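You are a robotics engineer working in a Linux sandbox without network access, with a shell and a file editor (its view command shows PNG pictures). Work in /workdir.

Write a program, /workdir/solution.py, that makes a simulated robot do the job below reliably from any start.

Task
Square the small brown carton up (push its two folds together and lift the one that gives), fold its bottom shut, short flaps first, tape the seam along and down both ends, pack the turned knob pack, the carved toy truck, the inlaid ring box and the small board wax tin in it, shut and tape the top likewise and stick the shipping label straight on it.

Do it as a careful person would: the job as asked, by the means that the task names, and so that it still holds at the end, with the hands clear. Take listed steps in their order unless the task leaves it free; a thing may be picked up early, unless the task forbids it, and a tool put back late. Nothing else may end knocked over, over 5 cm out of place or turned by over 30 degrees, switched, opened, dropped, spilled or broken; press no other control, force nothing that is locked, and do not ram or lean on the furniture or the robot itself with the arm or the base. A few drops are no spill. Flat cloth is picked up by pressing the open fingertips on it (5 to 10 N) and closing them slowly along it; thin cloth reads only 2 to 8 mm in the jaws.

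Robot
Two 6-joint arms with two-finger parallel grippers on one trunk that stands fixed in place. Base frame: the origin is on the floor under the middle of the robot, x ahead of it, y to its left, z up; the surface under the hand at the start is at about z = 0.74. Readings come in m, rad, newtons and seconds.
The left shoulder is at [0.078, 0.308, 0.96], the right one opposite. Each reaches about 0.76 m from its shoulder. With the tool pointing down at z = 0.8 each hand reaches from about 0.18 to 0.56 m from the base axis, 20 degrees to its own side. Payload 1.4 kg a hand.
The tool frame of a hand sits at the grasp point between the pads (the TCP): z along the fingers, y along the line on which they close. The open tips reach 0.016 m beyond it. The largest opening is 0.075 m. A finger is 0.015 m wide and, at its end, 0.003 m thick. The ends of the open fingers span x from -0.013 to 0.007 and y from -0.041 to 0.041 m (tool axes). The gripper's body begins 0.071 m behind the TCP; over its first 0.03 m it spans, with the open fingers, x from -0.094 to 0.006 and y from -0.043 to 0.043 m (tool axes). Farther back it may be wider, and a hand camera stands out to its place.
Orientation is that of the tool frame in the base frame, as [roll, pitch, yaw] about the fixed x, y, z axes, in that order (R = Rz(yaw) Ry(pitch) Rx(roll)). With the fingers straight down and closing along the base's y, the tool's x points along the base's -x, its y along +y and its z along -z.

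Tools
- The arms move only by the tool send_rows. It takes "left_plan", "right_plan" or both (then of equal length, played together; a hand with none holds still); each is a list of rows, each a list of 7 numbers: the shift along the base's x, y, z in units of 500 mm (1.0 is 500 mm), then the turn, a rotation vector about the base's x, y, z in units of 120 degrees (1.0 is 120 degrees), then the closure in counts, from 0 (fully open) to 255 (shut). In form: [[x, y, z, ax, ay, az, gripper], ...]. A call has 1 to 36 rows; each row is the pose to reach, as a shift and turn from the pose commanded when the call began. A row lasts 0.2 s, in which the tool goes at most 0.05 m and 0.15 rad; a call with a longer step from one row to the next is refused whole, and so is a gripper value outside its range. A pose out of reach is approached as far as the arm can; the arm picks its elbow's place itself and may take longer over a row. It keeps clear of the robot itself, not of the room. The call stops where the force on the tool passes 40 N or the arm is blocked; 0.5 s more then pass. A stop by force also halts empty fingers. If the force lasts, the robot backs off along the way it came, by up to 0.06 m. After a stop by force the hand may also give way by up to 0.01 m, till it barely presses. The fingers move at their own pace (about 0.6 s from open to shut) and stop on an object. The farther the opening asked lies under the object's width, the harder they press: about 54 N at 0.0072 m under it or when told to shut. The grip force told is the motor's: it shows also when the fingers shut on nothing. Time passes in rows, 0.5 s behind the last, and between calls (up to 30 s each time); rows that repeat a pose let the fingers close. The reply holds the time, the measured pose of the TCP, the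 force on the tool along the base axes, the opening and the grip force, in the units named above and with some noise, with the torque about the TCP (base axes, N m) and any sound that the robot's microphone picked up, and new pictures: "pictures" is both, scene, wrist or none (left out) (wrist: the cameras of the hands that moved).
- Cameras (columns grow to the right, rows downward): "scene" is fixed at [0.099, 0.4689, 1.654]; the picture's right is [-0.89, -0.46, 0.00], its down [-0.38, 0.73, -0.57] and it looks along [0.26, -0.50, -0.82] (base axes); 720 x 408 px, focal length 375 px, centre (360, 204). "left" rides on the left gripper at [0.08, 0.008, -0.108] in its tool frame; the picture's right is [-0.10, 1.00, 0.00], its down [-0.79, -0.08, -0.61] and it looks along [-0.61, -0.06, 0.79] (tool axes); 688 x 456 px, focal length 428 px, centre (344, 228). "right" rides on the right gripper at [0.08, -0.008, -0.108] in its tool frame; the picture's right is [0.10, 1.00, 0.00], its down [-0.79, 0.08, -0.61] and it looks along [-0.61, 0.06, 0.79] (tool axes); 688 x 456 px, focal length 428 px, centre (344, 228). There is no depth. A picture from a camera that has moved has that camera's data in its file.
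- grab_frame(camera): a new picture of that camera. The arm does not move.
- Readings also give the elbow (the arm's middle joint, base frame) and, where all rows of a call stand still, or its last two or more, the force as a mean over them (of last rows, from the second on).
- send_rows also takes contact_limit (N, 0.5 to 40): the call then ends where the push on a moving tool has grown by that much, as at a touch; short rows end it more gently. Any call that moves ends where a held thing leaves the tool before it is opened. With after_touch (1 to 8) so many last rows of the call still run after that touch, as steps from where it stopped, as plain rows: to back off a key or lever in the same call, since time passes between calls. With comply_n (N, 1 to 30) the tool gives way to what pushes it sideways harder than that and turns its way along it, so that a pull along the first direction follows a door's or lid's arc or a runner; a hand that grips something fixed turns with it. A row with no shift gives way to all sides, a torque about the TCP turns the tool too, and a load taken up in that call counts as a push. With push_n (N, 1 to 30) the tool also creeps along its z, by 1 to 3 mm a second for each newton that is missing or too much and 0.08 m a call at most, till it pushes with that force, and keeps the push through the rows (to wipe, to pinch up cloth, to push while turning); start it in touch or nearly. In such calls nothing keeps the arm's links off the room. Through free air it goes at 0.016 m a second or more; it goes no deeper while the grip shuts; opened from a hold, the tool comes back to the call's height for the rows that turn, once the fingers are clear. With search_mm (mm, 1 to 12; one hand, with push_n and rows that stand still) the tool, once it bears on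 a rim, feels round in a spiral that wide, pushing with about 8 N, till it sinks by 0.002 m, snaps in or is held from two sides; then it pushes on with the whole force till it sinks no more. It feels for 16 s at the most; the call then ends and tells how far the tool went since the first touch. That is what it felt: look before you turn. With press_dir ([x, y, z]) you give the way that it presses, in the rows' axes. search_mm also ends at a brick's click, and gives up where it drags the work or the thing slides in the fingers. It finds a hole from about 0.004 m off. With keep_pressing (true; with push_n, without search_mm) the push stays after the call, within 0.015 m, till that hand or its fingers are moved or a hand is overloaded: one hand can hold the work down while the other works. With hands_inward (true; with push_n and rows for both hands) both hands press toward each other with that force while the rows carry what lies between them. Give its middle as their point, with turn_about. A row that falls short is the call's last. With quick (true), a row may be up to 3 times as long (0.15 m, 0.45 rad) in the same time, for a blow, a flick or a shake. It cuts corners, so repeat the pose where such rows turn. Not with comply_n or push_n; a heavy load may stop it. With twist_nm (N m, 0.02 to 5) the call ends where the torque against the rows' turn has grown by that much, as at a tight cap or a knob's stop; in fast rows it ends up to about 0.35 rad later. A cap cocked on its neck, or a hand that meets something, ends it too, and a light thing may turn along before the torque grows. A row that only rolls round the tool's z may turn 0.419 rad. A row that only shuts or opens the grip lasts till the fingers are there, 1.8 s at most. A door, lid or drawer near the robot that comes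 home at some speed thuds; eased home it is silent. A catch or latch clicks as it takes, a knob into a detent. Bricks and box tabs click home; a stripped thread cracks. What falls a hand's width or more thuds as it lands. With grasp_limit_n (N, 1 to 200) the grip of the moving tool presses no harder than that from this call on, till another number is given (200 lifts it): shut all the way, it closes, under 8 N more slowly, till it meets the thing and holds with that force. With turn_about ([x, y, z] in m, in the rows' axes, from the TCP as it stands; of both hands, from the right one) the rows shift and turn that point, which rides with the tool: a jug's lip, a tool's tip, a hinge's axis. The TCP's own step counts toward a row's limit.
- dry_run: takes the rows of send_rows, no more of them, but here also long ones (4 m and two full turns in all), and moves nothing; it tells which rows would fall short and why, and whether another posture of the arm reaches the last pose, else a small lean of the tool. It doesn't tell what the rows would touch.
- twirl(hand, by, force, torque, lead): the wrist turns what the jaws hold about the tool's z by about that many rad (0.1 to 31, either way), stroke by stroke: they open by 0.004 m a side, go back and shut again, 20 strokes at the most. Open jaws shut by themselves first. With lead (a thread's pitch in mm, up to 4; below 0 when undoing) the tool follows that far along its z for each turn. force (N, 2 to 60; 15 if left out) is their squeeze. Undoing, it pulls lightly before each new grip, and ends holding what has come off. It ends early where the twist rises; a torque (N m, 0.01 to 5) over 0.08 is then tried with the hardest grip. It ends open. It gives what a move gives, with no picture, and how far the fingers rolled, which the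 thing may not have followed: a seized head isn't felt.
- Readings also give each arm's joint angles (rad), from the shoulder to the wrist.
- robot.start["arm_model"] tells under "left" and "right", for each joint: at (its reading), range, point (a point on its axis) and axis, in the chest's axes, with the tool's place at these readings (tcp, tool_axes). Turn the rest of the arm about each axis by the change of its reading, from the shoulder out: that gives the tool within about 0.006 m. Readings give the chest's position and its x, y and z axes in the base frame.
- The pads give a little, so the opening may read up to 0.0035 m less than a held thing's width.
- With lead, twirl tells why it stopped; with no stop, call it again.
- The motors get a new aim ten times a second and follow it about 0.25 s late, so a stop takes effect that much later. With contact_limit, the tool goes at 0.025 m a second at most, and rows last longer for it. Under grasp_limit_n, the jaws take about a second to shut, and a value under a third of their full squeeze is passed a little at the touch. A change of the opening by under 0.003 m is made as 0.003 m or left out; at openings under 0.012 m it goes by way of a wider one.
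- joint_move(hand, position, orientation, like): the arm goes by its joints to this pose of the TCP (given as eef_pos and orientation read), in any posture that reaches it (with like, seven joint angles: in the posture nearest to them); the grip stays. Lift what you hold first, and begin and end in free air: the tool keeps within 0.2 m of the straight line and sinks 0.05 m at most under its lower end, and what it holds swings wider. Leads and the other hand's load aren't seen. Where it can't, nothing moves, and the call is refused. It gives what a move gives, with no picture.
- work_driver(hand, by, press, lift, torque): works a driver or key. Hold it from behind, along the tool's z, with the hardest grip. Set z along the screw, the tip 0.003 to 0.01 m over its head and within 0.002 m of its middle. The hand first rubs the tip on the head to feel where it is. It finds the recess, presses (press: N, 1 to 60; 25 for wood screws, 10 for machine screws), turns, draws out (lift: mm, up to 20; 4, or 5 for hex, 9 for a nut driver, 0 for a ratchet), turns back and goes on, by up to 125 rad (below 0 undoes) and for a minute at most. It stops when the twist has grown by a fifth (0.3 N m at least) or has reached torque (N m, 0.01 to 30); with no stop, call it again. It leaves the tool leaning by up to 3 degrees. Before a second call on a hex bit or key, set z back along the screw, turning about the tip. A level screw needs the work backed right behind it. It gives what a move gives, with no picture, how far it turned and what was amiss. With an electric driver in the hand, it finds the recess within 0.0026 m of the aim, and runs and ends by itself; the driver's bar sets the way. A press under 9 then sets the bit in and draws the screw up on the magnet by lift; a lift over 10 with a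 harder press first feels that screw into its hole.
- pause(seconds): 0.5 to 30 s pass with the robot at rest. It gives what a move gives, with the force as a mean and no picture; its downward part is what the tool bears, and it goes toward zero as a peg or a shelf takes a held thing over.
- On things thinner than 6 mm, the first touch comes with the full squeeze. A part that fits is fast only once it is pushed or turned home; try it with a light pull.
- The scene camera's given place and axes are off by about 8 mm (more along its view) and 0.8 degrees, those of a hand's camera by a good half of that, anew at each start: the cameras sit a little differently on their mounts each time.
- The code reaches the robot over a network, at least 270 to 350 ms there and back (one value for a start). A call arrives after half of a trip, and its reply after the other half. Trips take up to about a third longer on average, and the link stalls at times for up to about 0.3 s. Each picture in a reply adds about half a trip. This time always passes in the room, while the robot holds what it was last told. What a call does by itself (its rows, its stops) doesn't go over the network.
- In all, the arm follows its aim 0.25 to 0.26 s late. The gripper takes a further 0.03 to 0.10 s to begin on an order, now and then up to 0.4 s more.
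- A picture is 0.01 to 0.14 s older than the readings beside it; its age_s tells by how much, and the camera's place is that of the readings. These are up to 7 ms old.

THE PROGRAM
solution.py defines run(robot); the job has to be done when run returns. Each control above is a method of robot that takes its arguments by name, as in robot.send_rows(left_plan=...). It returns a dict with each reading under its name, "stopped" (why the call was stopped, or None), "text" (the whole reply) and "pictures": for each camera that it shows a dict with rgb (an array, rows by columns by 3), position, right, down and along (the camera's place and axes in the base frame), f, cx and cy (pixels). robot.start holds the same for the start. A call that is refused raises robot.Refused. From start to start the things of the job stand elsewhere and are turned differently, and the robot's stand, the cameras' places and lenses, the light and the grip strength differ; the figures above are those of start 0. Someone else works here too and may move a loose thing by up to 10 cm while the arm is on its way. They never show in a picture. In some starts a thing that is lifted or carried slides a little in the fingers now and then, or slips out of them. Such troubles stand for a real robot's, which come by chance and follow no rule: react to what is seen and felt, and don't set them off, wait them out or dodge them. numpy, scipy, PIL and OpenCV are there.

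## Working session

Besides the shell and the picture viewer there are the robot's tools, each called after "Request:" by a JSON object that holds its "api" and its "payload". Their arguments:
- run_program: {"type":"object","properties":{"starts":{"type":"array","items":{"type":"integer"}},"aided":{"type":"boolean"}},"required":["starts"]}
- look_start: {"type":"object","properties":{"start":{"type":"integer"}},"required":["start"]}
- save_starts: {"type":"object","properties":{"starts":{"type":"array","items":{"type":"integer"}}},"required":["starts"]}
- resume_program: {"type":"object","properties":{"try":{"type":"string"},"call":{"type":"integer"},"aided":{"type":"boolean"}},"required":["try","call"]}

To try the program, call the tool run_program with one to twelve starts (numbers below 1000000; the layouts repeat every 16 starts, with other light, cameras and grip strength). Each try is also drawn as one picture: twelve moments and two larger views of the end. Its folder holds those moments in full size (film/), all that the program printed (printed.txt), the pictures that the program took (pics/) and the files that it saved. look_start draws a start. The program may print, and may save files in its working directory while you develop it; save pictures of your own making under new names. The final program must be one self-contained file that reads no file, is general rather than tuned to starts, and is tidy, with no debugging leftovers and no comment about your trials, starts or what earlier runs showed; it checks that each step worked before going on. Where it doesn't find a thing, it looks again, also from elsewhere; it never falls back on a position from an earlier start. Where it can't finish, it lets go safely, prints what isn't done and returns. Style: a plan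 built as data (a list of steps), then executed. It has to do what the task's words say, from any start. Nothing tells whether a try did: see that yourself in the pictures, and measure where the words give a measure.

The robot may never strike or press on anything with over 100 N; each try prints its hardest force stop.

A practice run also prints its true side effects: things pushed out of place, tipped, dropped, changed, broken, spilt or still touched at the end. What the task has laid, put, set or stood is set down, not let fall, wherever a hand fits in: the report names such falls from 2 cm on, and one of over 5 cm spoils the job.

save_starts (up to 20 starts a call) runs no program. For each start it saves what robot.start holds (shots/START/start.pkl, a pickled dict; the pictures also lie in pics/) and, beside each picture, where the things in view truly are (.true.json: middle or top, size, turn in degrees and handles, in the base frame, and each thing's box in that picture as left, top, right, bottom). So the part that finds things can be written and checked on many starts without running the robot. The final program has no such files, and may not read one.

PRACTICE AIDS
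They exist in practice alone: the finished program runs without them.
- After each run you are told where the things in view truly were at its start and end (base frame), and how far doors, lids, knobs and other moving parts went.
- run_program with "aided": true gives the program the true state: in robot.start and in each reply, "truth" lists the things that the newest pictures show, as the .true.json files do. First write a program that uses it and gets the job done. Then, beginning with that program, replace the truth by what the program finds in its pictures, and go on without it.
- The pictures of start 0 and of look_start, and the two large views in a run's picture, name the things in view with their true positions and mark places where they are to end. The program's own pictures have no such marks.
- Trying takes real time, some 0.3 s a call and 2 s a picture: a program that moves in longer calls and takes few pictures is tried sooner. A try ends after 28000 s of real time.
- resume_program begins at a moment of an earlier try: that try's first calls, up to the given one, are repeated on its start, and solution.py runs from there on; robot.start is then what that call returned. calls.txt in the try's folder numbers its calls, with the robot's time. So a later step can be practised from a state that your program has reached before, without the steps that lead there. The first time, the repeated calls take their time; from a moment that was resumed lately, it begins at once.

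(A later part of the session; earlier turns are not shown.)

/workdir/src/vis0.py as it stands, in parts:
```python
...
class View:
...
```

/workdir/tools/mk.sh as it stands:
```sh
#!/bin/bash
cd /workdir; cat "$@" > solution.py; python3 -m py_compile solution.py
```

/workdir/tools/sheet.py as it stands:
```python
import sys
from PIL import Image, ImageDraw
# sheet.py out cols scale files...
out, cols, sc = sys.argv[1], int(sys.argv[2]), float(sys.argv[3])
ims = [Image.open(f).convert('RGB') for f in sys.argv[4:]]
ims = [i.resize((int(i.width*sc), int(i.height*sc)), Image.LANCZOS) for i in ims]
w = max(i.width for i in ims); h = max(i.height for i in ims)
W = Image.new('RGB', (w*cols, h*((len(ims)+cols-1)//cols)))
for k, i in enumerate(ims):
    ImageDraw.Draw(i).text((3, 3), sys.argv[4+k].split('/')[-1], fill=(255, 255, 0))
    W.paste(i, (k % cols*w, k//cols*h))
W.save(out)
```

View /workdir/pics/a.png

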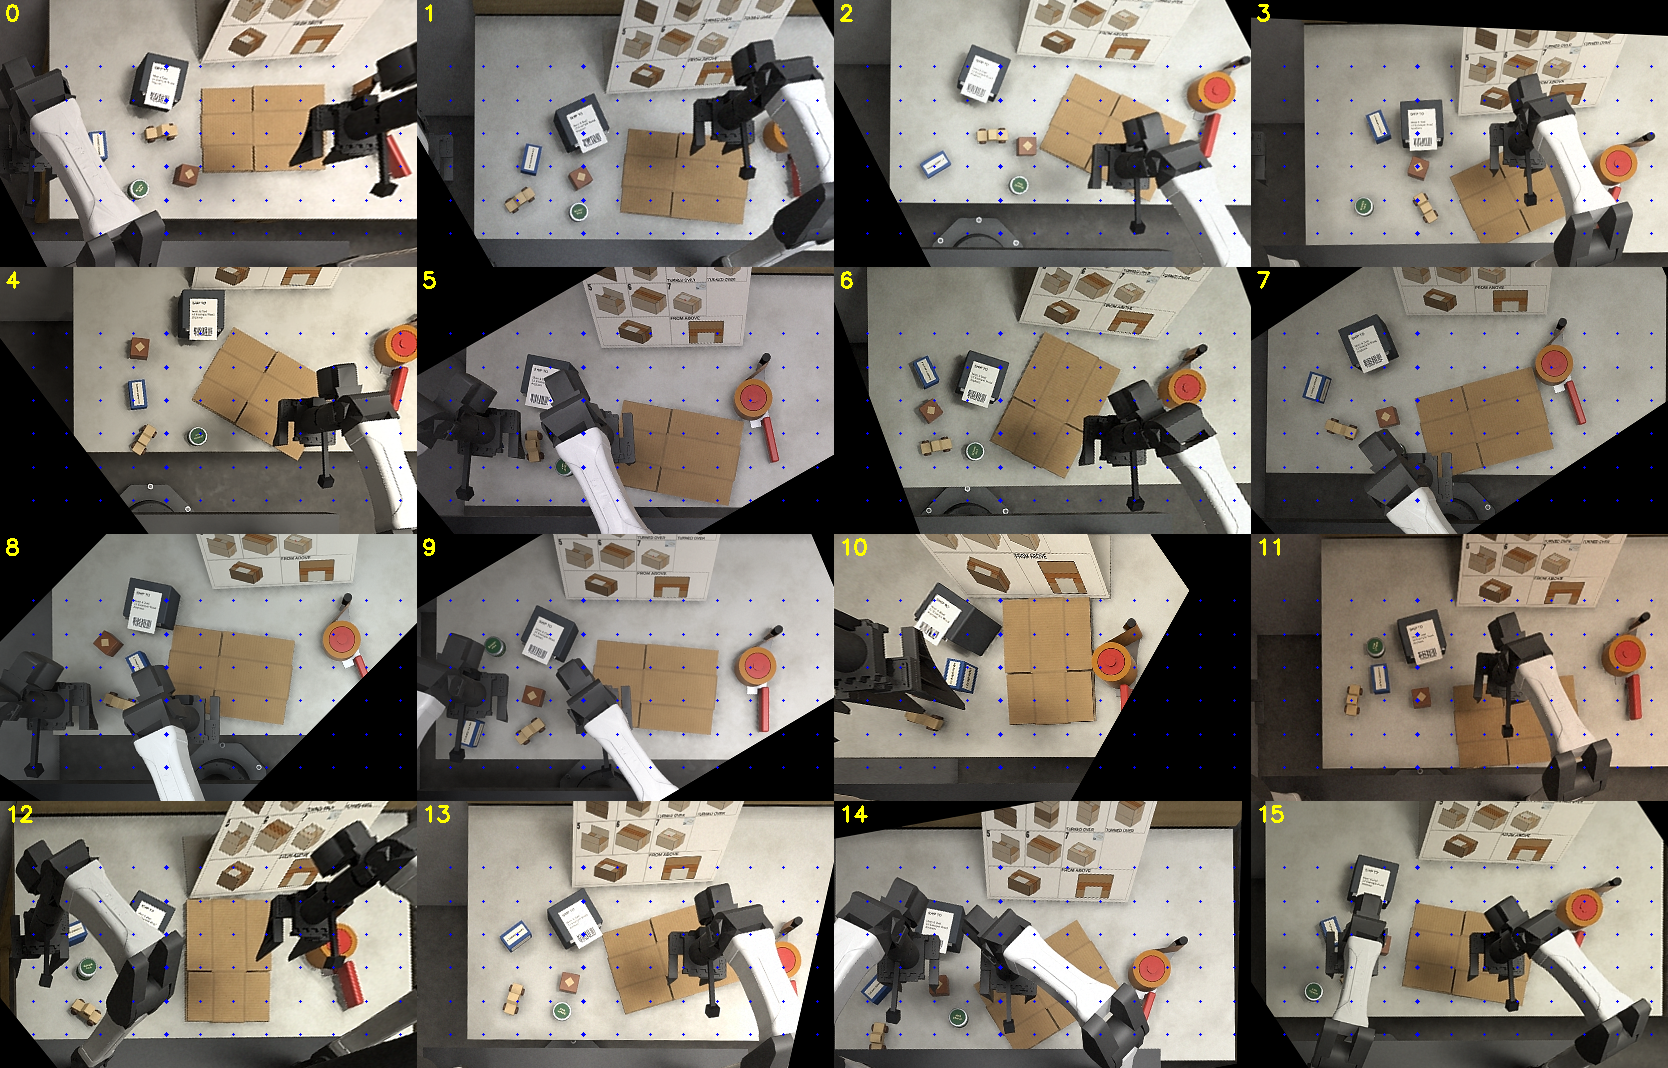

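```bash
cd /workdir; cat > src/kin.py <<'EOF'
import math, time, pickle
import numpy as np
import cv2
from scipy.spatial.transform import Rotation as Rot

TABLE = 0.74
DOWN = np.array([[-1., 0, 0], [0, 1, 0], [0, 0, -1]])
HANDS = ('left', 'right')
SIDE = {'left': 1, 'right': -1}
rad, deg = math.radians, math.degrees
def V(*a): return np.array(a, float)
def rotv(v): return Rot.from_rotvec(v).as_matrix()
def logR(R): return Rot.from_matrix(R).as_rotvec()
def Rx(a): c, s = math.cos(a), math.sin(a); return np.array([[1, 0, 0], [0, c, -s], [0, s, c]])
def Ry(a): c, s = math.cos(a), math.sin(a); return np.array([[c, 0, s], [0, 1, 0], [-s, 0, c]])
def Rz(a): c, s = math.cos(a), math.sin(a); return np.array([[c, -s, 0], [s, c, 0], [0, 0, 1]])
def unit(v): return np.asarray(v, float) / np.linalg.norm(v)
norm = np.linalg.norm
Q_LO = V(-2.583, -1.536, 0.035, -1.536, 0.035, -2.059)
Q_HI = V(3.019, 2.059, 3.054, 1.536, 3.107, 2.059)
UPPER, FORE, FORE_UP, WRIST = 0.264, math.hypot(0.245, 0.06), math.atan2(0.06, 0.245), 0.074
TCP_OFF = V(0.044, 0, 0.1663)
def fk(h, q, full=False):
    s = SIDE[h]; Z = Rz(-s * q[0])
    sh = V(0.06, 0.3 * s, 0.96) + Z[:, 0] * 0.02
    a = q[1]; el = sh + Z @ V(math.sin(a), 0, math.cos(a)) * UPPER
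    a += q[2] - math.pi / 2; wr = el + Z @ V(math.cos(a - FORE_UP), 0, -math.sin(a - FORE_UP)) * FORE
    A = Z @ Ry(a + q[3] - math.pi / 2); w = wr - A[:, 2] * WRIST
    B = A @ Rx(s * (q[4] - math.pi / 2)); R = B @ Rz(s * q[5]) @ DOWN
    p = w + R @ TCP_OFF
    if full: return p, R, np.array([V(0.06, 0.3 * s, 0.96), sh, el, wr, w, w]), np.array([V(0, 0, -s), Z[:, 1], Z[:, 1], Z[:, 1], s * A[:, 0], s * B[:, 2]])
    return p, R
def jac(h, q):
    p, R, P, A = fk(h, q, True)
    return np.vstack([np.cross(A, p - P).T, A.T])
def ik(h, p, R):
    """Joint angles and the margin to the nearest joint limit (negative: out of reach)."""
    s = SIDE[h]; w = p - R @ TCP_OFF - V(0.06, 0.3 * s, 0.96)
    yaw = math.atan2(w[1], w[0]); M = Rz(-yaw) @ R @ DOWN
    a5 = -math.asin(max(-1, min(1, M[1, 2]))); pitch = math.atan2(M[0, 2], M[2, 2]); a6 = math.atan2(M[1, 0], M[1, 1])
    x = math.hypot(w[0], w[1]) - 0.02 + WRIST * math.sin(pitch); z = w[2] + WRIST * math.cos(pitch)
    d = math.hypot(x, z); c = (d * d - UPPER ** 2 - FORE ** 2) / (2 * UPPER * FORE)
    bend = math.acos(max(-1, min(1, c)))
    q2 = math.atan2(x, z) - math.atan2(FORE * math.sin(bend), UPPER + FORE * math.cos(bend)); q3 = bend + FORE_UP
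    q = V(-s * yaw, q2, q3, pitch - q2 - q3 + math.pi, s * a5 + math.pi / 2, s * a6)
    return q, min((q - Q_LO).min(), (Q_HI - q).min(), (UPPER + FORE - d) * 10)
def tool(az=0, tilt=0, roll=0): return Rz(rad(az)) @ Ry(-rad(tilt)) @ DOWN @ Rz(rad(roll))
EOF
cat > src/dev.py <<'EOF'
class Unreach(Exception): pass
DQ = {9: {'right': [0.48, -1.35, 1.37, -0.92, 0.66, -3.43], 'left': [-1.55, 0.12, 1.03, 2.88, -0.75, -1.78]},
      15: {'right': [-0.32, 0.36, -1.2, 3.05, 0.37, 0.26], 'left': [-0.85, -0.6, 1.12, 0.04, -0.6, -1.97]}}
class Bot:
    def __init__(s, robot, start=9, cmd=None):
        s.r = robot; s.last = robot.start; s.log = []
        s.dq = {h: np.radians(DQ[start][h]) for h in HANDS}
        s.cmd = {h: s.read(h) for h in HANDS}
        s.g = {h: 0 if robot.start[h + '_finger_gap'] > 0.07 else 255 for h in s.cmd}
        if cmd:
            r = pickle.load(open(cmd[0], 'rb'))
            r = [a for a in r if a.get('n') == cmd[1]][0]
            s.cmd, s.g = r['cmd'], r['g']
        s.n = cmd[1] if cmd else 0
    def note(s, r):
        s.n += 1; r = dict(r); r['n'] = s.n; r['cmd'] = dict(s.cmd); r['g'] = dict(s.g); s.log.append(r)
    def read(s, h):
        return np.array(s.last[h + '_eef_pos']), Rot.from_euler('xyz', s.last[h + '_orientation']).as_matrix()
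    def true(s, h, p, R): return fk(h, ik(h, p, R)[0] + s.dq[h])
    def pose(s, h): return s.true(h, *s.read(h))
    def aim(s, h): return s.true(h, *s.cmd[h])
    def q(s, h): return np.array(s.last[h + '_joint angles'])[[0, 1, 3, 4, 5, 6]]
    def go(s, way, step=0.03, turn=0.12, hold=0, say=True, **kw):
        """way: {hand: [(p,R,g),...]} equal lengths"""
        n = len(next(iter(way.values())))
        cur = {h: (*s.aim(h), s.g[h]) for h in way}
        rows = {h: [] for h in way}
        for k in range(n):
            tg = {h: [a if a is not None else b for a, b in zip(list(way[h][k]) + [None] * 2, cur[h])] for h in way}
            m = max(1, *[math.ceil(max(norm(tg[h][0] - cur[h][0]) / step, norm(logR(tg[h][1] @ cur[h][1].T)) / turn) - 1e-6) for h in way])
            for h in way:
                w = logR(tg[h][1] @ cur[h][1].T)
                for j in range(1, m + 1):
                    p, R = cur[h][0] + (tg[h][0] - cur[h][0]) * j / m, rotv(w * j / m) @ cur[h][1]
                    q, mg = ik(h, p, R); q = q - s.dq[h]
                    if min((q - Q_LO).min(), (Q_HI - q).min()) < 0.005 or norm(fk(h, q + s.dq[h])[0] - p) > 1e-4:
                        s.save(); raise Unreach(f'{h} wp {k} p={np.round(p,3)} q={np.round(q,2)} m={mg:.3f}')
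                    rows[h].append((*fk(h, q), tg[h][2]))
                cur[h] = tg[h]
        for h in way: rows[h] += [rows[h][-1]] * hold
        N = len(rows[h])
        pics = kw.pop('pictures', None)
        for a in range(0, N, 36):
            args = {}
            for h in way:
                p0, R0 = s.cmd[h]
                args[h + '_plan'] = [[*map(float, (p - p0) / 0.5), *map(float, logR(R @ R0.T) / rad(120)), int(g)] for p, R, g in rows[h][a:a + 36]]
            if pics and a + 36 >= N: args['pictures'] = pics
            s.last = s.r.send_rows(**args, **kw)
            for h in way:
                p, R, g = rows[h][a:a + 36][-1]
                s.cmd[h] = (p, R); s.g[h] = g
            extra = [l for l in s.last['text'].split('\n') if not l.startswith(('left_', 'right_', 'chest', 'time_s', 'left joints', 'right joints', 'pictures'))]
            if extra: print('  NOTE', extra)
            bad = s.last['stopped'] or 'out of reach' in s.last['text']
            if bad:
                for h in way: s.cmd[h] = s.read(h)
            s.note(s.last)
            if bad: break
        if say:
            for h in way: s.say(h)
        return s.last
    def say(s, h):
        p, R = s.pose(h); a, A = s.aim(h)
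        f = lambda v, k=0: ' '.join(f'{x:.{k}f}' for x in v)
        print(f"#{s.n} {h[0]} p[{f(p*1000)}] e[{f((p-a)*1000)}] r[{f(np.degrees(logR(R@A.T)))}] F[{f(s.last[h+'_wrist_force'])}] gap {s.last[h+'_finger_gap']*1000:.1f}/{s.last[h+'_grip_force']:.0f}")
    def mv(s, h, p=None, R=None, g=None, **kw):
        return s.go({h: [(p, R, g)]}, **kw)
    def pic(s, cam='scene', say=True):
        s.last_pic = s.r.grab_frame(camera=cam)
        s.note(s.last_pic)
        T = s.truth()
        if say:
            o = ' '.join(f"{''.join(w[0] for w in n.split()[1:-1])}{'W' if 'wall' in n else ''}={t['now']:.0f}" for n, t in T.items() if 'now' in t)
            for n in ('carton', 'carton inside', 'red tape gun'):
                if n in T: o += f" |{n.split()[-1]} {T[n].get('centre', T[n].get('top'))} {T[n]['yaw']} {T[n].get('tilt', '')}"
            print(f'#{s.n} pic', o)
        return s.last_pic
    def truth(s, r=None):
        r = r or s.last_pic
        return {t['name'].replace('small brown ', ''): t for t in r.get('truth', [])}
    def save(s, name='log.pkl'):
        pickle.dump([s.r.start] + s.log, open(name, 'wb'))
def run(robot):
    b = make(robot)
    try: main(b)
    finally: b.save()
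EOF
cat > src/e3.py <<'EOF'
def make(robot): return Bot(robot, 9)
def main(b):
    C = Rz(rad(-95.2)); O = V(0.464, -0.133, 0.74)
    W = lambda x, y, z: O + C @ V(x, y, z)
    # gun close-ups
    for p, R in [(V(0.47, -0.50, 0.88), tool(0, 5)), (V(0.56, -0.50, 0.87), tool(0, 12)), (V(0.54, -0.44, 0.87), tool(-20, 12) @ Rz(rad(80))), (V(0.52, -0.55, 0.87), tool(-20, 12) @ Rz(rad(-90)))]:
        b.mv('right', p, R, hold=1, pictures='wrist')
    def hand(tilt): return C @ Ry(rad(tilt)) @ Rz(rad(90)) @ DOWN
    def tip(x, z, tilt):
        R = hand(tilt); return W(x, 0, z) - R @ V(-0.003, 0, 0.016), R, 255
    b.go({'left': [tip(-0.13, 0.12, -40)], 'right': [tip(0.275, 0.12, 15)]})
    b.go({'left': [tip(-0.125, 0.012, -40)], 'right': [tip(0.275, 0.012, 15)]}, step=0.02, hold=2)
    b.go({'left': [tip(-0.125, 0.002, -40)], 'right': [tip(0.275, 0.002, 15)]}, step=0.005, hold=2)
    b.pic()
    b.go({'left': [tip(-0.108, 0.002, -40)], 'right': [tip(0.255, 0.002, 15)]}, step=0.005, hold=2)
    b.pic()
    for a0, a1 in [(2, 10), (10, 25), (25, 50), (50, 90), (90, 110)]:
        way = []
        for a in np.linspace(a0, a1, 6)[1:]:
            r = rad(a); pre = 0.005 if a < 30 else 0
            way.append(tip(0.11 + 0.143 * math.cos(r) + 0.0035 * math.sin(r) - pre, 0.143 * math.sin(r) - 0.003 * math.cos(r), min(15 + a, 55)))
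        b.go({'right': way}, step=0.01); b.say('left')
        b.pic()
    p, R = b.aim('right')
    b.mv('right', p + C @ V(0.1, 0, 0.0), step=0.01)
    b.pic()
    b.r.pause(seconds=5); b.n += 1
    b.pic()
EOF
tools/mk.sh src/kin.py src/dev.py src/e3.py; python3 - <<'EOF'
exec(open('/workdir/src/kin.py').read())
L=pickle.load(open('/workdir/runs/005_start9/log.pkl','rb'))
for h in HANDS:
    E=[]
    for r in L:
        if h+'_eef_pos' in r:
            q=np.array(r[h+'_joint angles'])[[0,1,3,4,5,6]]
            E.append(ik(h,V(*r[h+'_eef_pos']),Rot.from_euler('xyz',r[h+'_orientation']).as_matrix())[0]-q)
    print(np.mean(E,0).round(4),np.std(E,0).round(4))
EOF
cat > tools/dry.py <<'EOF'
# runs solution.py against an ideal robot to catch slips before a real try
import runpy, sys, pickle, numpy as np
from scipy.spatial.transform import Rotation as Rot
class R:
    Refused=Exception
    def __init__(s,st): s.start=st; s.st=dict(st)
    def send_rows(s,**k):
        for h in('left','right'):
            if h+'_plan' in k:
                P=np.array(k[h+'_plan']);assert len(P)<=36
                s.st[h+'_eef_pos']=np.array(s.st[h+'_eef_pos'])+P[-1,:3]*0.5
                s.st[h+'_orientation']=(Rot.from_rotvec(P[-1,3:6]*np.radians(120))*Rot.from_euler('xyz',s.st[h+'_orientation'])).as_euler('xyz')
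        return dict(s.st,text='')
    def grab_frame(s,**k): return dict(s.st)
    def pause(s,**k): return dict(s.st)
if len(sys.argv)>2: st=[a for a in pickle.load(open(sys.argv[1],'rb')) if a.get('n',-1)<=int(sys.argv[2]) and 'left_eef_pos' in a][-1]
else: st=pickle.load(open(f'/workdir/shots/{sys.argv[1]}/start.pkl','rb'))
import os,io,contextlib; os.chdir('/tmp')
with contextlib.redirect_stdout(io.StringIO()): runpy.run_path('/workdir/solution.py')['run'](R(st))
print('dry ok')
EOF
python3 tools/dry.py 9 2>&1 | tail -3
```

```text
[-0.0003  0.0004 -0.0002  0.0006 -0.0003 -0.    ] [0.0008 0.0008 0.0013 0.0011 0.0008 0.0007]
[ 0.0001  0.     -0.0004  0.      0.0005  0.0004] [0.0005 0.0007 0.001  0.0011 0.001  0.001 ]
    s.save(); raise Unreach(f'{h} wp {k} p={np.round(p,3)} q={np.round(q,2)} m={mg:.3f}')
              ^^^^^^^^^^^^^^^^^^^^^^^^^^^^^^^^^^^^^^^^^^^^^^^^^^^^^^^^^^^^^^^^^^^^^^^^^^^
<run_path>.Unreach: right wp 0 p=[ 0.538 -0.5    0.872] q=[-0.4   1.29  0.22  1.49  1.49 -0.32] m=-0.060
```

```bash
cd /workdir; python3 - <<'EOF'
s=open('src/e3.py').read()
a=s.index("    for p, R in [(V(0.47");e=s.index("        b.mv('right', p, R, hold=1")
s=s[:a]+"    for p, R in [(V(0.43, -0.50, 0.86), tool(0, 0)), (V(0.48, -0.52, 0.85), tool(-20, 3)), (V(0.53, -0.50, 0.83), tool(-20, 8) @ Rz(rad(95))), (V(0.5, -0.55, 0.85), tool(-20, 5)), (V(0.51, -0.56, 0.83), tool(-20, 8) @ Rz(rad(-95))), (V(0.45, -0.45, 0.88), tool(-20, 5))]:\n"+s[e:]
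open('src/e3.py','w').write(s)
EOF
tools/mk.sh src/kin.py src/dev.py src/e3.py; python3 tools/dry.py 9 2>&1 | tail -1
```

```text
<run_path>.Unreach: right wp 0 p=[ 0.511 -0.532  0.843] q=[-0.53  1.35  0.22  1.49  1.53  0.48] m=-0.012
```

```bash
cd /workdir; sed -i 's/V(0.53, -0.50, 0.83), tool(-20, 8)/V(0.53, -0.50, 0.83), tool(-20, 12)/; s/V(0.48, -0.52, 0.85), tool(-20, 3)/V(0.48, -0.52, 0.85), tool(-20, 10)/; s/V(0.5, -0.55, 0.85), tool(-20, 5)/V(0.49, -0.55, 0.84), tool(-20, 15)/; s/V(0.51, -0.56, 0.83), tool(-20, 8)/V(0.51, -0.56, 0.83), tool(-20, 15)/' src/e3.py; tools/mk.sh src/kin.py src/dev.py src/e3.py; python3 tools/dry.py 9 2>&1 | tail -1
```

```text
dry ok
```

Request:
{"api": "run_program", "payload": {"starts": [9], "aided": true}}

```text
start 9: the program ran to its end; ended at 55 s after 26 calls; force stops 0; side effects: gp label feed is still touched; picture: runs/006_start9/film.png
truly, at the start (base frame, m): small brown carton middle [0.464, -0.133, 0.742], turned -95.0 degrees; turned knob pack middle [0.32, 0.332, 0.758], turned -18.0 degrees; small brown carton inside top [0.419, -0.129, 0.818], turned -95.0 degrees; carved toy truck middle [0.323, 0.158, 0.759], turned -51.0 degrees; inlaid ring box middle [0.426, 0.146, 0.759], turned -104.0 degrees; small board wax tin middle [0.573, 0.263, 0.755], turned -50.0 degrees; shipping label middle [0.575, 0.106, 0.815], turned -115.0 degrees; small brown carton left bottom flap middle [0.382, -0.091, 0.748], turned to 0.0 degrees (shut 90.0, open 0.0); small brown carton front bottom flap middle [0.375, -0.125, 0.742], turned to 0.0 degrees (shut 90.0, open 0.0); small brown carton left wall middle [0.467, -0.098, 0.748], turned to 2.0 degrees (shut 90.0, open 0.0); small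 brown carton back bottom flap middle [0.362, -0.274, 0.751], turned to 0.0 degrees (shut 90.0, open 0.0); small brown carton left top flap middle [0.552, -0.106, 0.748], turned to 0.0 degrees (shut 90.0, open 0.0); small brown carton back wall middle [0.45, -0.283, 0.751], turned to 178.0 degrees (shut 90.0, open 0.0); small brown carton front top flap middle [0.552, -0.141, 0.742], turned to 0.0 degrees (shut 90.0, open 0.0); label feeder middle [0.599, 0.095, 0.777], turned -115.0 degrees; small brown carton back top flap middle [0.538, -0.291, 0.751], turned to 0.0 degrees (shut 90.0, open 0.0)
truly, at the end (base frame, m): small brown carton middle [0.465, -0.118, 0.742], turned -96.0 degrees; turned knob pack middle [0.32, 0.332, 0.758], turned -18.0 degrees; small brown carton inside top [0.421, -0.114, 0.818], turned -96.0 degrees; carved toy truck middle [0.323, 0.158, 0.759], turned -51.0 degrees; inlaid ring box middle [0.426, 0.146, 0.759], turned -104.0 degrees; small board wax tin middle [0.573, 0.263, 0.755], turned -50.0 degrees; shipping label middle [0.575, 0.106, 0.815], turned -114.0 degrees; small brown carton left wall middle [0.469, -0.083, 0.748], turned to 2.0 degrees (shut 90.0, open 0.0); small brown carton left top flap middle [0.553, -0.092, 0.748], turned to 0.0 degrees (shut 90.0, open 0.0); small brown carton left bottom flap middle [0.384, -0.075, 0.748], turned to 0.0 degrees (shut 90.0, open 0.0); small brown carton back wall middle [0.451, -0.267, 0.751], turned to 178.0 degrees (shut 90.0, open 0.0); small brown carton front top flap middle [0.554, -0.127, 0.742], turned to 0.0 degrees (shut 90.0, open 0.0); label feeder middle [0.599, 0.095, 0.777], turned -114.0 degrees; small brown carton front bottom flap middle [0.377, -0.11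, 0.742], turned to 0.0 degrees (shut 90.0, open 0.0); small brown carton right top flap middle [0.532, -0.311, 0.744], turned to -0.0 degrees (shut 90.0, open 0.0); small brown carton back top flap middle [0.539, -0.276, 0.751], turned to 0.0 degrees (shut 90.0, open 0.0)
truly, parts that move: small brown carton left bottom flap turns from 90 (shut) to 0 (open) degrees: 0 at the start, 0 to 0 on the way, 0 at the end; small brown carton front bottom flap turns from 90 (shut) to 0 (open) degrees: 0 at the start, 0 to 0 on the way, 0 at the end; small brown carton left wall turns from 90 (shut) to 0 (open) degrees: 2 at the start, 2 to 2 on the way, 2 at the end; small brown carton back bottom flap turns from 90 (shut) to 0 (open) degrees: 0 at the start, 0 to 0 on the way, 0 at the end; small brown carton left top flap turns from 90 (shut) to 0 (open) degrees: 0 at the start, 0 to 0 on the way, 0 at the end; small brown carton back wall turns from 90 (shut) to 0 (open) degrees: 178 at the start, 178 to 178 on the way, 178 at the end; small brown carton front top flap turns from 90 (shut) to 0 (open) degrees: 0 at the start, 0 to 0 on the way, 0 at the end; small brown carton back top flap turns from 90 (shut) to 0 (open) degrees: 0 at the start, 0 to 0 on the way, 0 at the end
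] r[-0 1 0] F[-1 -0 -1] gap 74.9/0
#7 l p[473 10 876] e[-0 3 4] r[0 -1 0] F[-8 3 -0] gap 0.0/44
#7 r p[434 -413 877] e[-2 -2 1] r[-1 -0 -1] F[-3 1 -1] gap 0.0/41
#8 l p[480 3 786] e[7 1 22] r[-0 -2 -0] F[-4 2 6] gap 0.0/44
#8 r p[438 -415 773] e[3 -4 6] r[-1 -1 -1] F[0 0 1] gap 0.0/41
#9 l p[480 3 786] e[7 1 32] r[-1 -2 -0] F[-4 4 10] gap 0.0/44
#9 r p[438 -415 763] e[3 -4 6] r[-1 -1 -1] F[-0 0 0] gap 0.0/41
#10 pic rW=2 lW=2 lt=0 rt=-0 bW=178 lb=0 ft=0 |carton [0.464, -0.133, 0.742] -95.0 0 |inside [0.419, -0.129, 0.818] -95.0  |gun [0.475, -0.513, 0.769] 0.0 0
#11 l p[483 -4 786] e[11 11 32] r[-1 -1 1] F[-7 8 11] gap 0.0/44
#11 r p[439 -404 760] e[1 -13 2] r[-1 -0 -0] F[2 -4 3] gap 0.0/41
#12 pic rW=2 lW=2 lt=0 bW=178 rt=-0 lb=0 bb=0 |carton [0.464, -0.133, 0.742] -95.0 0 |inside [0.419, -0.129, 0.818] -95.0  |gun [0.475, -0.513, 0.769] 0.0 0
#13 r p[439 -386 779] e[1 -1 3] r[-1 -0 0] F[-3 2 1] gap 0.0/41
#13 l p[483 -4 786] e[11 11 32] r[-1 -1 1] F[-6 8 11] gap 0.0/44
#14 pic rW=2 lW=2 lt=0 bW=178 rt=-0 lb=0 ft=0 bt=0 |carton [0.465, -0.118, 0.742] -96.0 0 |inside [0.421, -0.114, 0.818] -96.0  |gun [0.475, -0.513, 0.769] 0.0 0
#15 r p[438 -377 812] e[-1 1 2] r[-1 -0 0] F[-4 3 1] gap 0.0/42
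#15 l p[483 -4 786] e[12 11 32] r[-1 -1 1] F[-6 7 10] gap 0.0/44
#16 pic lW=2 rW=2 lt=0 bW=178 rt=-0 lb=0 ft=0 bb=0 |carton [0.465, -0.118, 0.742] -96.0 0 |inside [0.421, -0.114, 0.818] -96.0 
#17 r p[439 -352 850] e[-2 -2 -7] r[-0 1 0] F[6 -4 -0] gap 0.0/42
#17 l p[483 -4 786] e[12 11 32] r[-1 -1 1] F[-7 7 11] gap 0.0/44
#18 pic lW=2 lt=0 rW=2 bW=178 lb=0 ft=0 rt=-0 bb=0 |carton [0.465, -0.118, 0.742] -96.0 0 |inside [0.421, -0.114, 0.818] -96.0 
#19 r p[449 -262 886] e[-1 -3 -6] r[-0 1 0] F[1 -1 -2] gap 0.0/42
#19 l p[484 -4 786] e[12 11 32] r[-1 -1 1] F[-5 8 10] gap 0.0/43
#20 pic lW=2 lt=0 bW=178 lb=0 ft=0 rW=2 bb=0 bt=0 |carton [0.465, -0.118, 0.742] -96.0 0 |inside [0.421, -0.114, 0.818] -96.0 
#21 r p[454 -214 878] e[-0 -4 -7] r[-0 1 0] F[3 -1 -0] gap 0.0/42
#21 l p[484 -4 786] e[12 11 32] r[-1 -1 1] F[-6 8 10] gap 0.0/44
#22 pic lW=2 lt=0 bW=178 lb=0 ft=0 rW=2 bb=0 bt=0 |carton [0.465, -0.118, 0.742] -96.0 0 |inside [0.421, -0.114, 0.818] -96.0 
#23 r p[446 -306 888] e[1 4 3] r[0 -0 -0] F[-1 2 -1] gap 0.0/42
#24 pic lW=2 lt=0 lb=0 bW=178 rW=2 ft=0 fb=0 rt=-0 |carton [0.465, -0.118, 0.742] -96.0 0 |inside [0.421, -0.114, 0.818] -96.0 
#26 pic lW=2 lt=0 lb=0 bW=178 rW=2 ft=0 fb=0 rt=-0 |carton [0.465, -0.118, 0.742] -96.0 0 |inside [0.421, -0.114, 0.818] -96.0
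```

```bash
cd /workdir/runs/006_start9/pics; ls; python3 ../../../tools/sheet.py ../../../pics/a.png 2 1 $(ls *_right.png | grep -v 000_) $(ls *_scene.png | sed -n '3p;6p')
```

```text
000_left.json
000_left.png
000_right.json
000_right.png
000_scene.json
000_scene.png
001_right.json
001_right.png
002_right.json
002_right.png
004_right.json
004_right.png
005_right.json
005_right.png
007_right.json
007_right.png
008_right.json
008_right.png
014_scene.json
014_scene.png
016_scene.json
016_scene.png
018_scene.json
018_scene.png
020_scene.json
020_scene.png
022_scene.json
022_scene.png
024_scene.json
024_scene.png
026_scene.json
026_scene.png
028_scene.json
028_scene.png
031_scene.json
031_scene.png
```

View /workdir/pics/a.png

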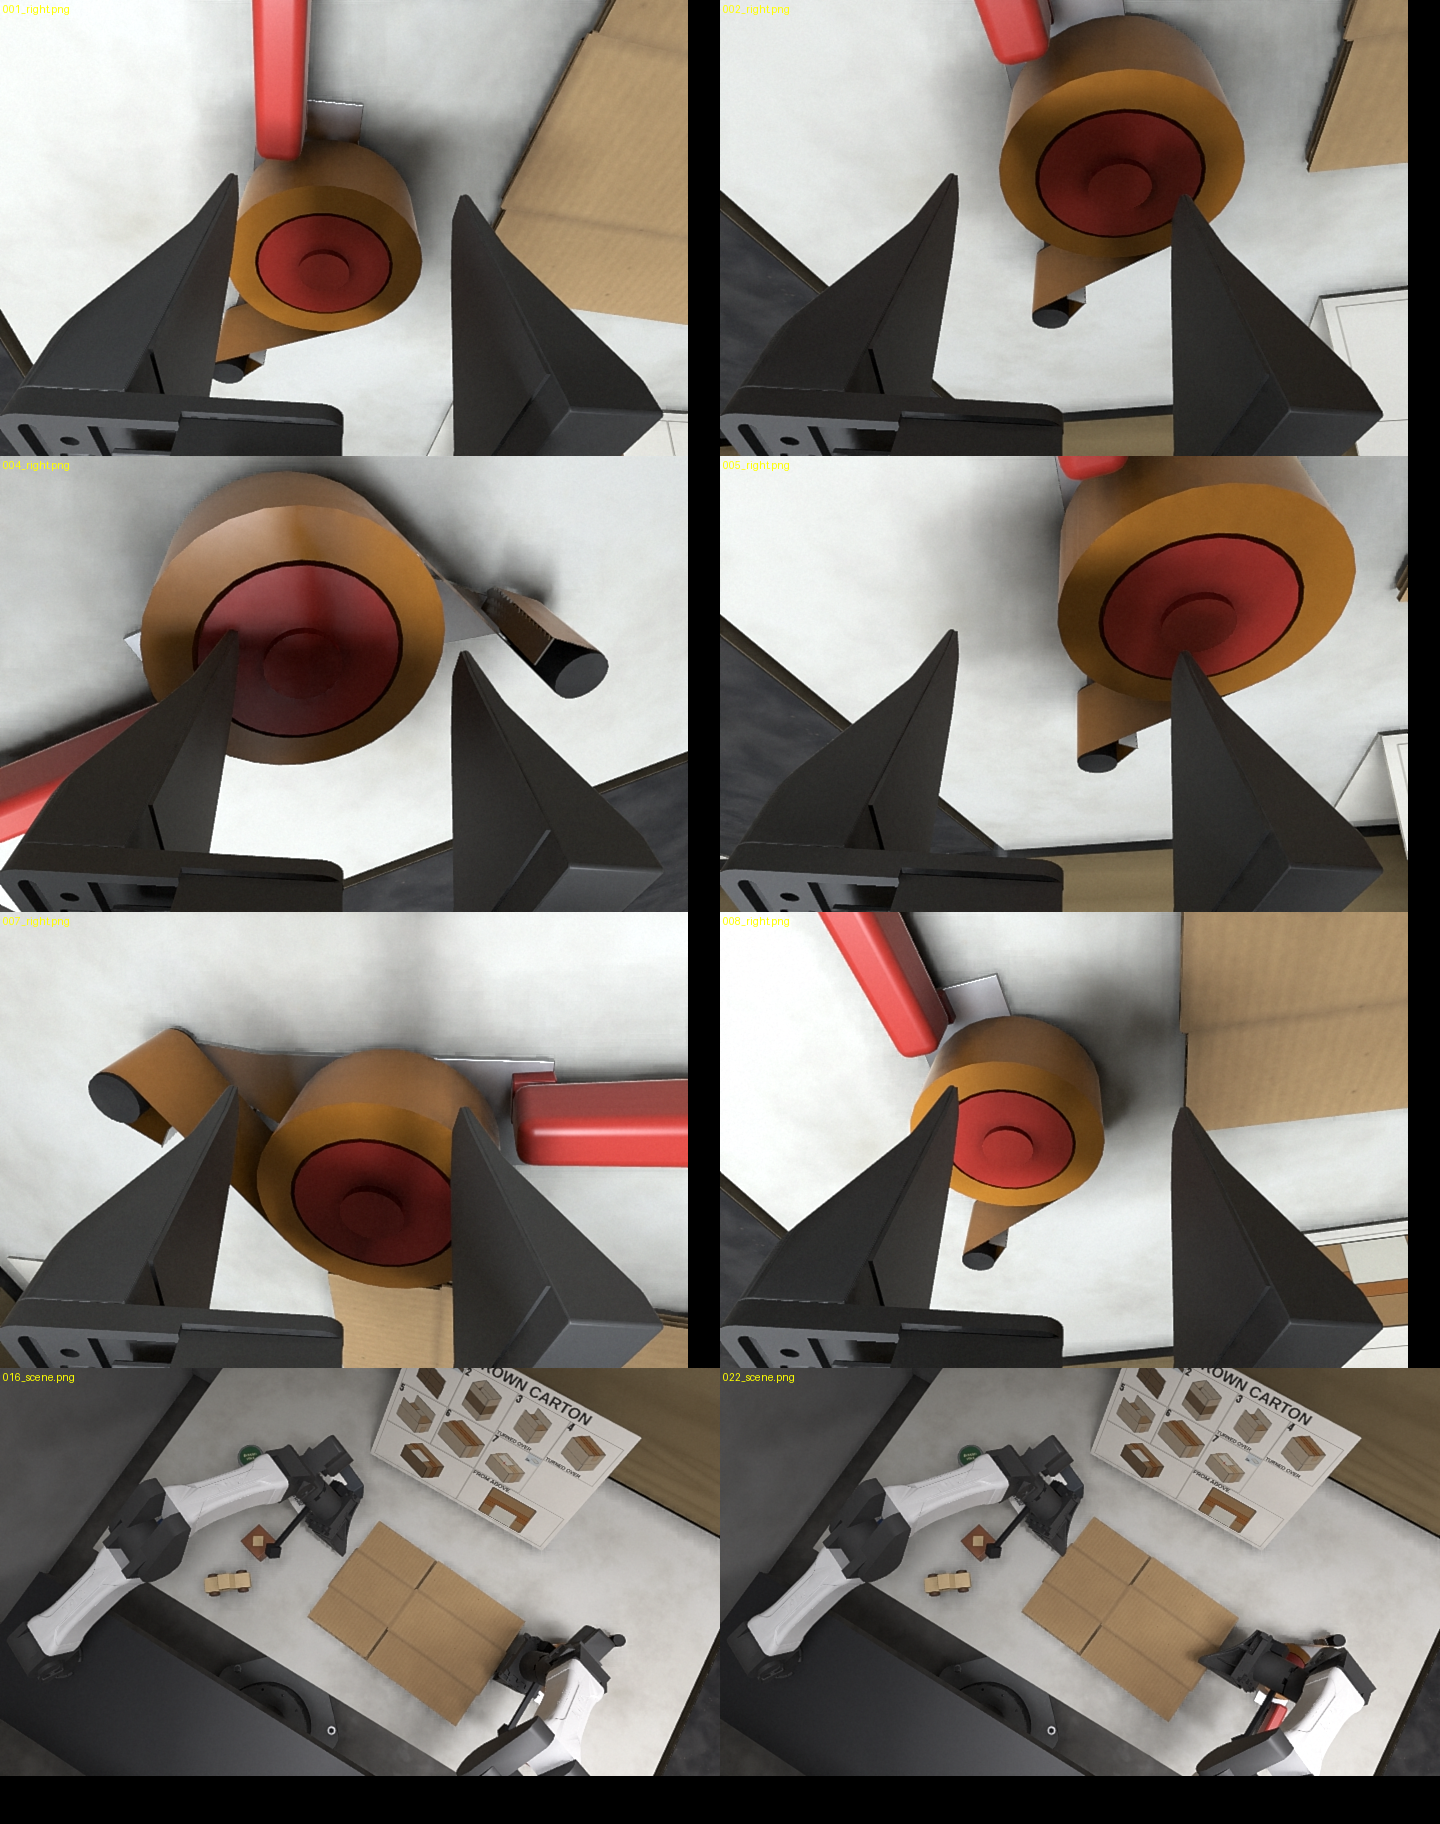

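```bash
cd /workdir; cat > tools/common.py <<'EOF'
import sys
for f in ('kin','dev','vis0'): exec(open(f'/workdir/src/{f}.py').read())
MOUNT={9:{'right':([-1.1,-5,-0.6],[-0.44,-0.05,-0.03]),'left':([-0.5,0.9,9.2],[0.36,0.02,1.33])},15:{'right':([1.2,4.9,8.5],[0.26,-0.32,-0.13]),'left':([-1.9,-6.7,9.2],[-0.26,0.02,1.27])}}
SCENE={9:([-29,-1,1],[0.1,-2.4,0.4]),15:([-22,-1,8],[-0.3,-0.1,0.1])}
def views(run,start=9):
    L=pickle.load(open(f'/workdir/runs/{run}/log.pkl','rb'));out=[];last=L[0]
    for r in L[1:]:
        if 'left_eef_pos' in r:last=r
        for c,p in (r.get('pictures') or {}).items():
            v=View(p);v.cam=c;v.r=r;v.n=r['n']
            if c=='scene':
                v.p=v.p+V(*SCENE[start][0])/1000;v.R=rotv(np.radians(SCENE[start][1]))@v.R
            else:
                q=np.array(last[c+'_joint angles'])[[0,1,3,4,5,6]];p0,R0=fk(c,q);p1,R1=fk(c,q+np.radians(DQ[start][c]));D=R1@R0.T
                v.R=D@v.R@rotv(np.radians(MOUNT[start][c][1]));v.p=p1+D@(v.p-p0)+v.R@V(*MOUNT[start][c][0])/1000;v.tool=(p1,R1)
            out.append(v)
    return out
def plane(v,o,ex,ey,xs,ys):
    X,Y=np.meshgrid(xs,ys);uv=v.px(o+X[...,None]*ex+Y[...,None]*ey).astype('float32')
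    return cv2.remap(v.rgb,uv[...,0],uv[...,1],cv2.INTER_CUBIC)
def save(im,name='a'): cv2.imwrite(f'/workdir/pics/{name}.png',np.ascontiguousarray(im[...,::-1]))
EOF
python3 - <<'EOF'
exec(open('tools/common.py').read())
Vs=views('006_start9');ims=[]
for k,z in [(0,0.796),(2,0.796),(4,0.796),(5,0.796),(4,0.743),(5,0.786)]:
    im=plane(Vs[k],V(0.476,-0.512,z),V(1,0,0),V(0,1,0),np.arange(-0.17,0.17,0.0005),np.arange(0.08,-0.08,-0.0005))
    im=(255*(im/255.)**0.7).astype('uint8')
    for x in range(-160,170,20):
        cv2.putText(im,str(x),(340+2*x-10,12),0,0.35,(0,0,255))
        for y in range(-60,80,20): cv2.circle(im,(340+2*x,160-2*y),1,(0,0,255) if y else (0,200,0),-1)
    ims.append(im)
save(np.vstack([np.hstack(ims[k:k+2]) for k in(0,2,4)]))
EOF
```

```text
(no output)
```

View /workdir/pics/a.png

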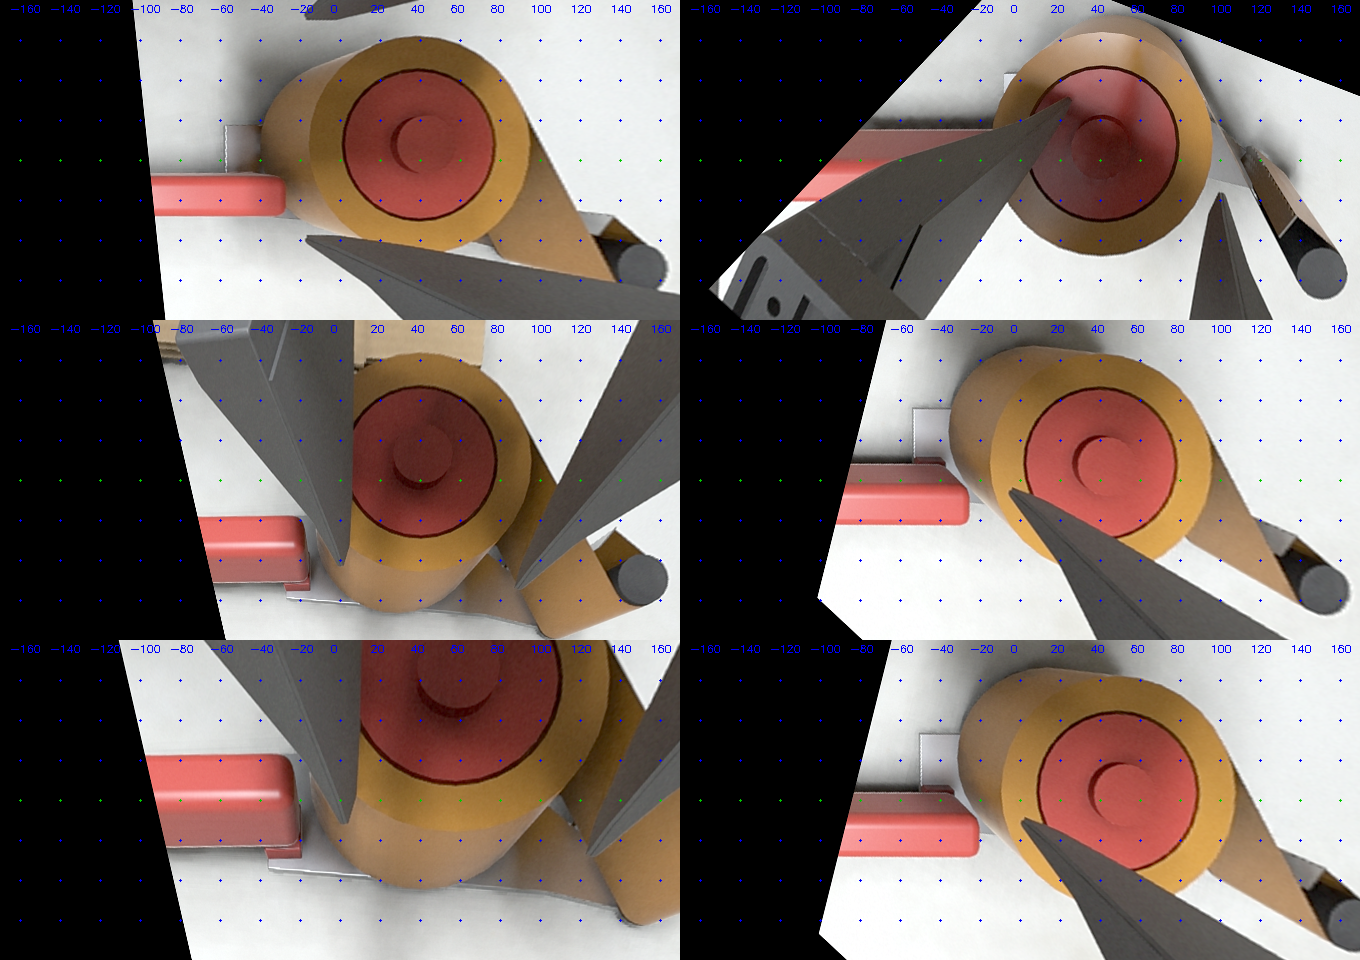

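```bash
cd /workdir; python3 - <<'EOF'
s=open('src/dev.py').read()
s=s.replace("    def pic(s, cam","""    def settle(s, h, p, R, n=2, **kw):
        for _ in range(n):
            a, A = s.aim(h); m, M = s.pose(h)
            s.mv(h, a + p - m, R @ M.T @ A, hold=1, **kw)
    def pic(s, cam""")
open('src/dev.py','w').write(s)
EOF
cat > src/e4.py <<'EOF'
def make(robot): return Bot(robot, 9)
ROLLER = V(-0.231, -0.034, -0.004)
def gun(x, z, incl):
    R = Rx(rad(85)) @ DOWN @ Rz(rad(incl))
    p = V(x, 0, z) - R @ ROLLER
    p[1] = -0.3 + (R @ TCP_OFF)[1]
    return p, R
def main(b):
    b.mv('left', V(0.25, 0.42, 0.98), DOWN, say=False)
    g = V(0.396, -0.530, 0.765)
    b.mv('right', g + V(0, 0, 0.1), DOWN, 90, hold=1)
    b.mv('right', g, step=0.02, hold=1); b.settle('right', g, DOWN, 1)
    b.mv('right', g=255, hold=4)
    b.mv('right', g + V(0, 0, 0.17), step=0.015, hold=3, pictures='wrist')
    b.pic()
    p, R = gun(0.56, 0.86, 25)
    b.mv('right', p, R, step=0.02, turn=0.07, hold=3, pictures='wrist')
    b.pic()
    b.mv('right', *gun(0.56, 0.80, 25), step=0.01, hold=2)
    b.mv('right', *gun(0.56, 0.77, 25), step=0.005, hold=2)
    b.mv('right', *gun(0.56, 0.75, 25), step=0.005, hold=2, pictures='wrist')
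    b.pic()
    b.mv('right', *gun(0.50, 0.75, 25), step=0.008, hold=2)
    b.mv('right', *gun(0.44, 0.75, 25), step=0.008, hold=2, pictures='wrist')
    b.pic()
    b.mv('right', *gun(0.43, 0.83, 25), step=0.008, hold=2, pictures='wrist')
    b.pic()
    for a in (50, 75, 100):
        b.go({'right': [gun(0.43, 0.83, k) for k in np.linspace(a - 25, a, 6)[1:]]}, hold=2)
        b.pic()
EOF
tools/mk.sh src/kin.py src/dev.py src/e4.py; python3 tools/dry.py 9 2>&1 | tail -1; python3 -c "
exec(open('solution.py').read()); print(gun(0.56,0.77,25)); print(ik('right',*gun(0.43,0.83,100)))"
```

```text
<run_path>.Unreach: right wp 0 p=[ 0.392 -0.476  0.942] q=[-0.51  0.75  0.99  1.55  1.4  -0.41] m=0.001
(array([ 0.36501192, -0.13271214,  0.89760191]), array([[-0.90630779,  0.42261826,  0.        ],
       [ 0.03683361,  0.07898993,  0.9961947 ],
       [ 0.42101007,  0.90285901, -0.08715574]]))
(array([0.        , 0.710056  , 1.35939309, 1.07214357, 0.08726646,
       1.74532925]), np.float64(0.05226646259971637))
```

```bash
cd /workdir; python3 - <<'EOF'
s=open('src/dev.py').read()
s=s.replace("    def settle(s","""    def jmv(s, h, p, R, n=8, **kw):
        a, e = ik(h, *s.aim(h))[0], ik(h, p, R)[0]
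        return s.go({h: [fk(h, a + (e - a) * k / n) for k in range(1, n + 1)]}, **kw)
    def settle(s""")
open('src/dev.py','w').write(s)
s=open('src/e4.py').read()
s=s.replace("b.mv('right', p, R, step=0.02, turn=0.07","b.jmv('right', p, R, 30, step=0.02, turn=0.07").replace("g + V(0, 0, 0.17)","g + V(0, 0, 0.15)")
open('src/e4.py','w').write(s)
EOF
tools/mk.sh src/kin.py src/dev.py src/e4.py; python3 tools/dry.py 9 2>&1 | tail -1
```

```text
dry ok
```

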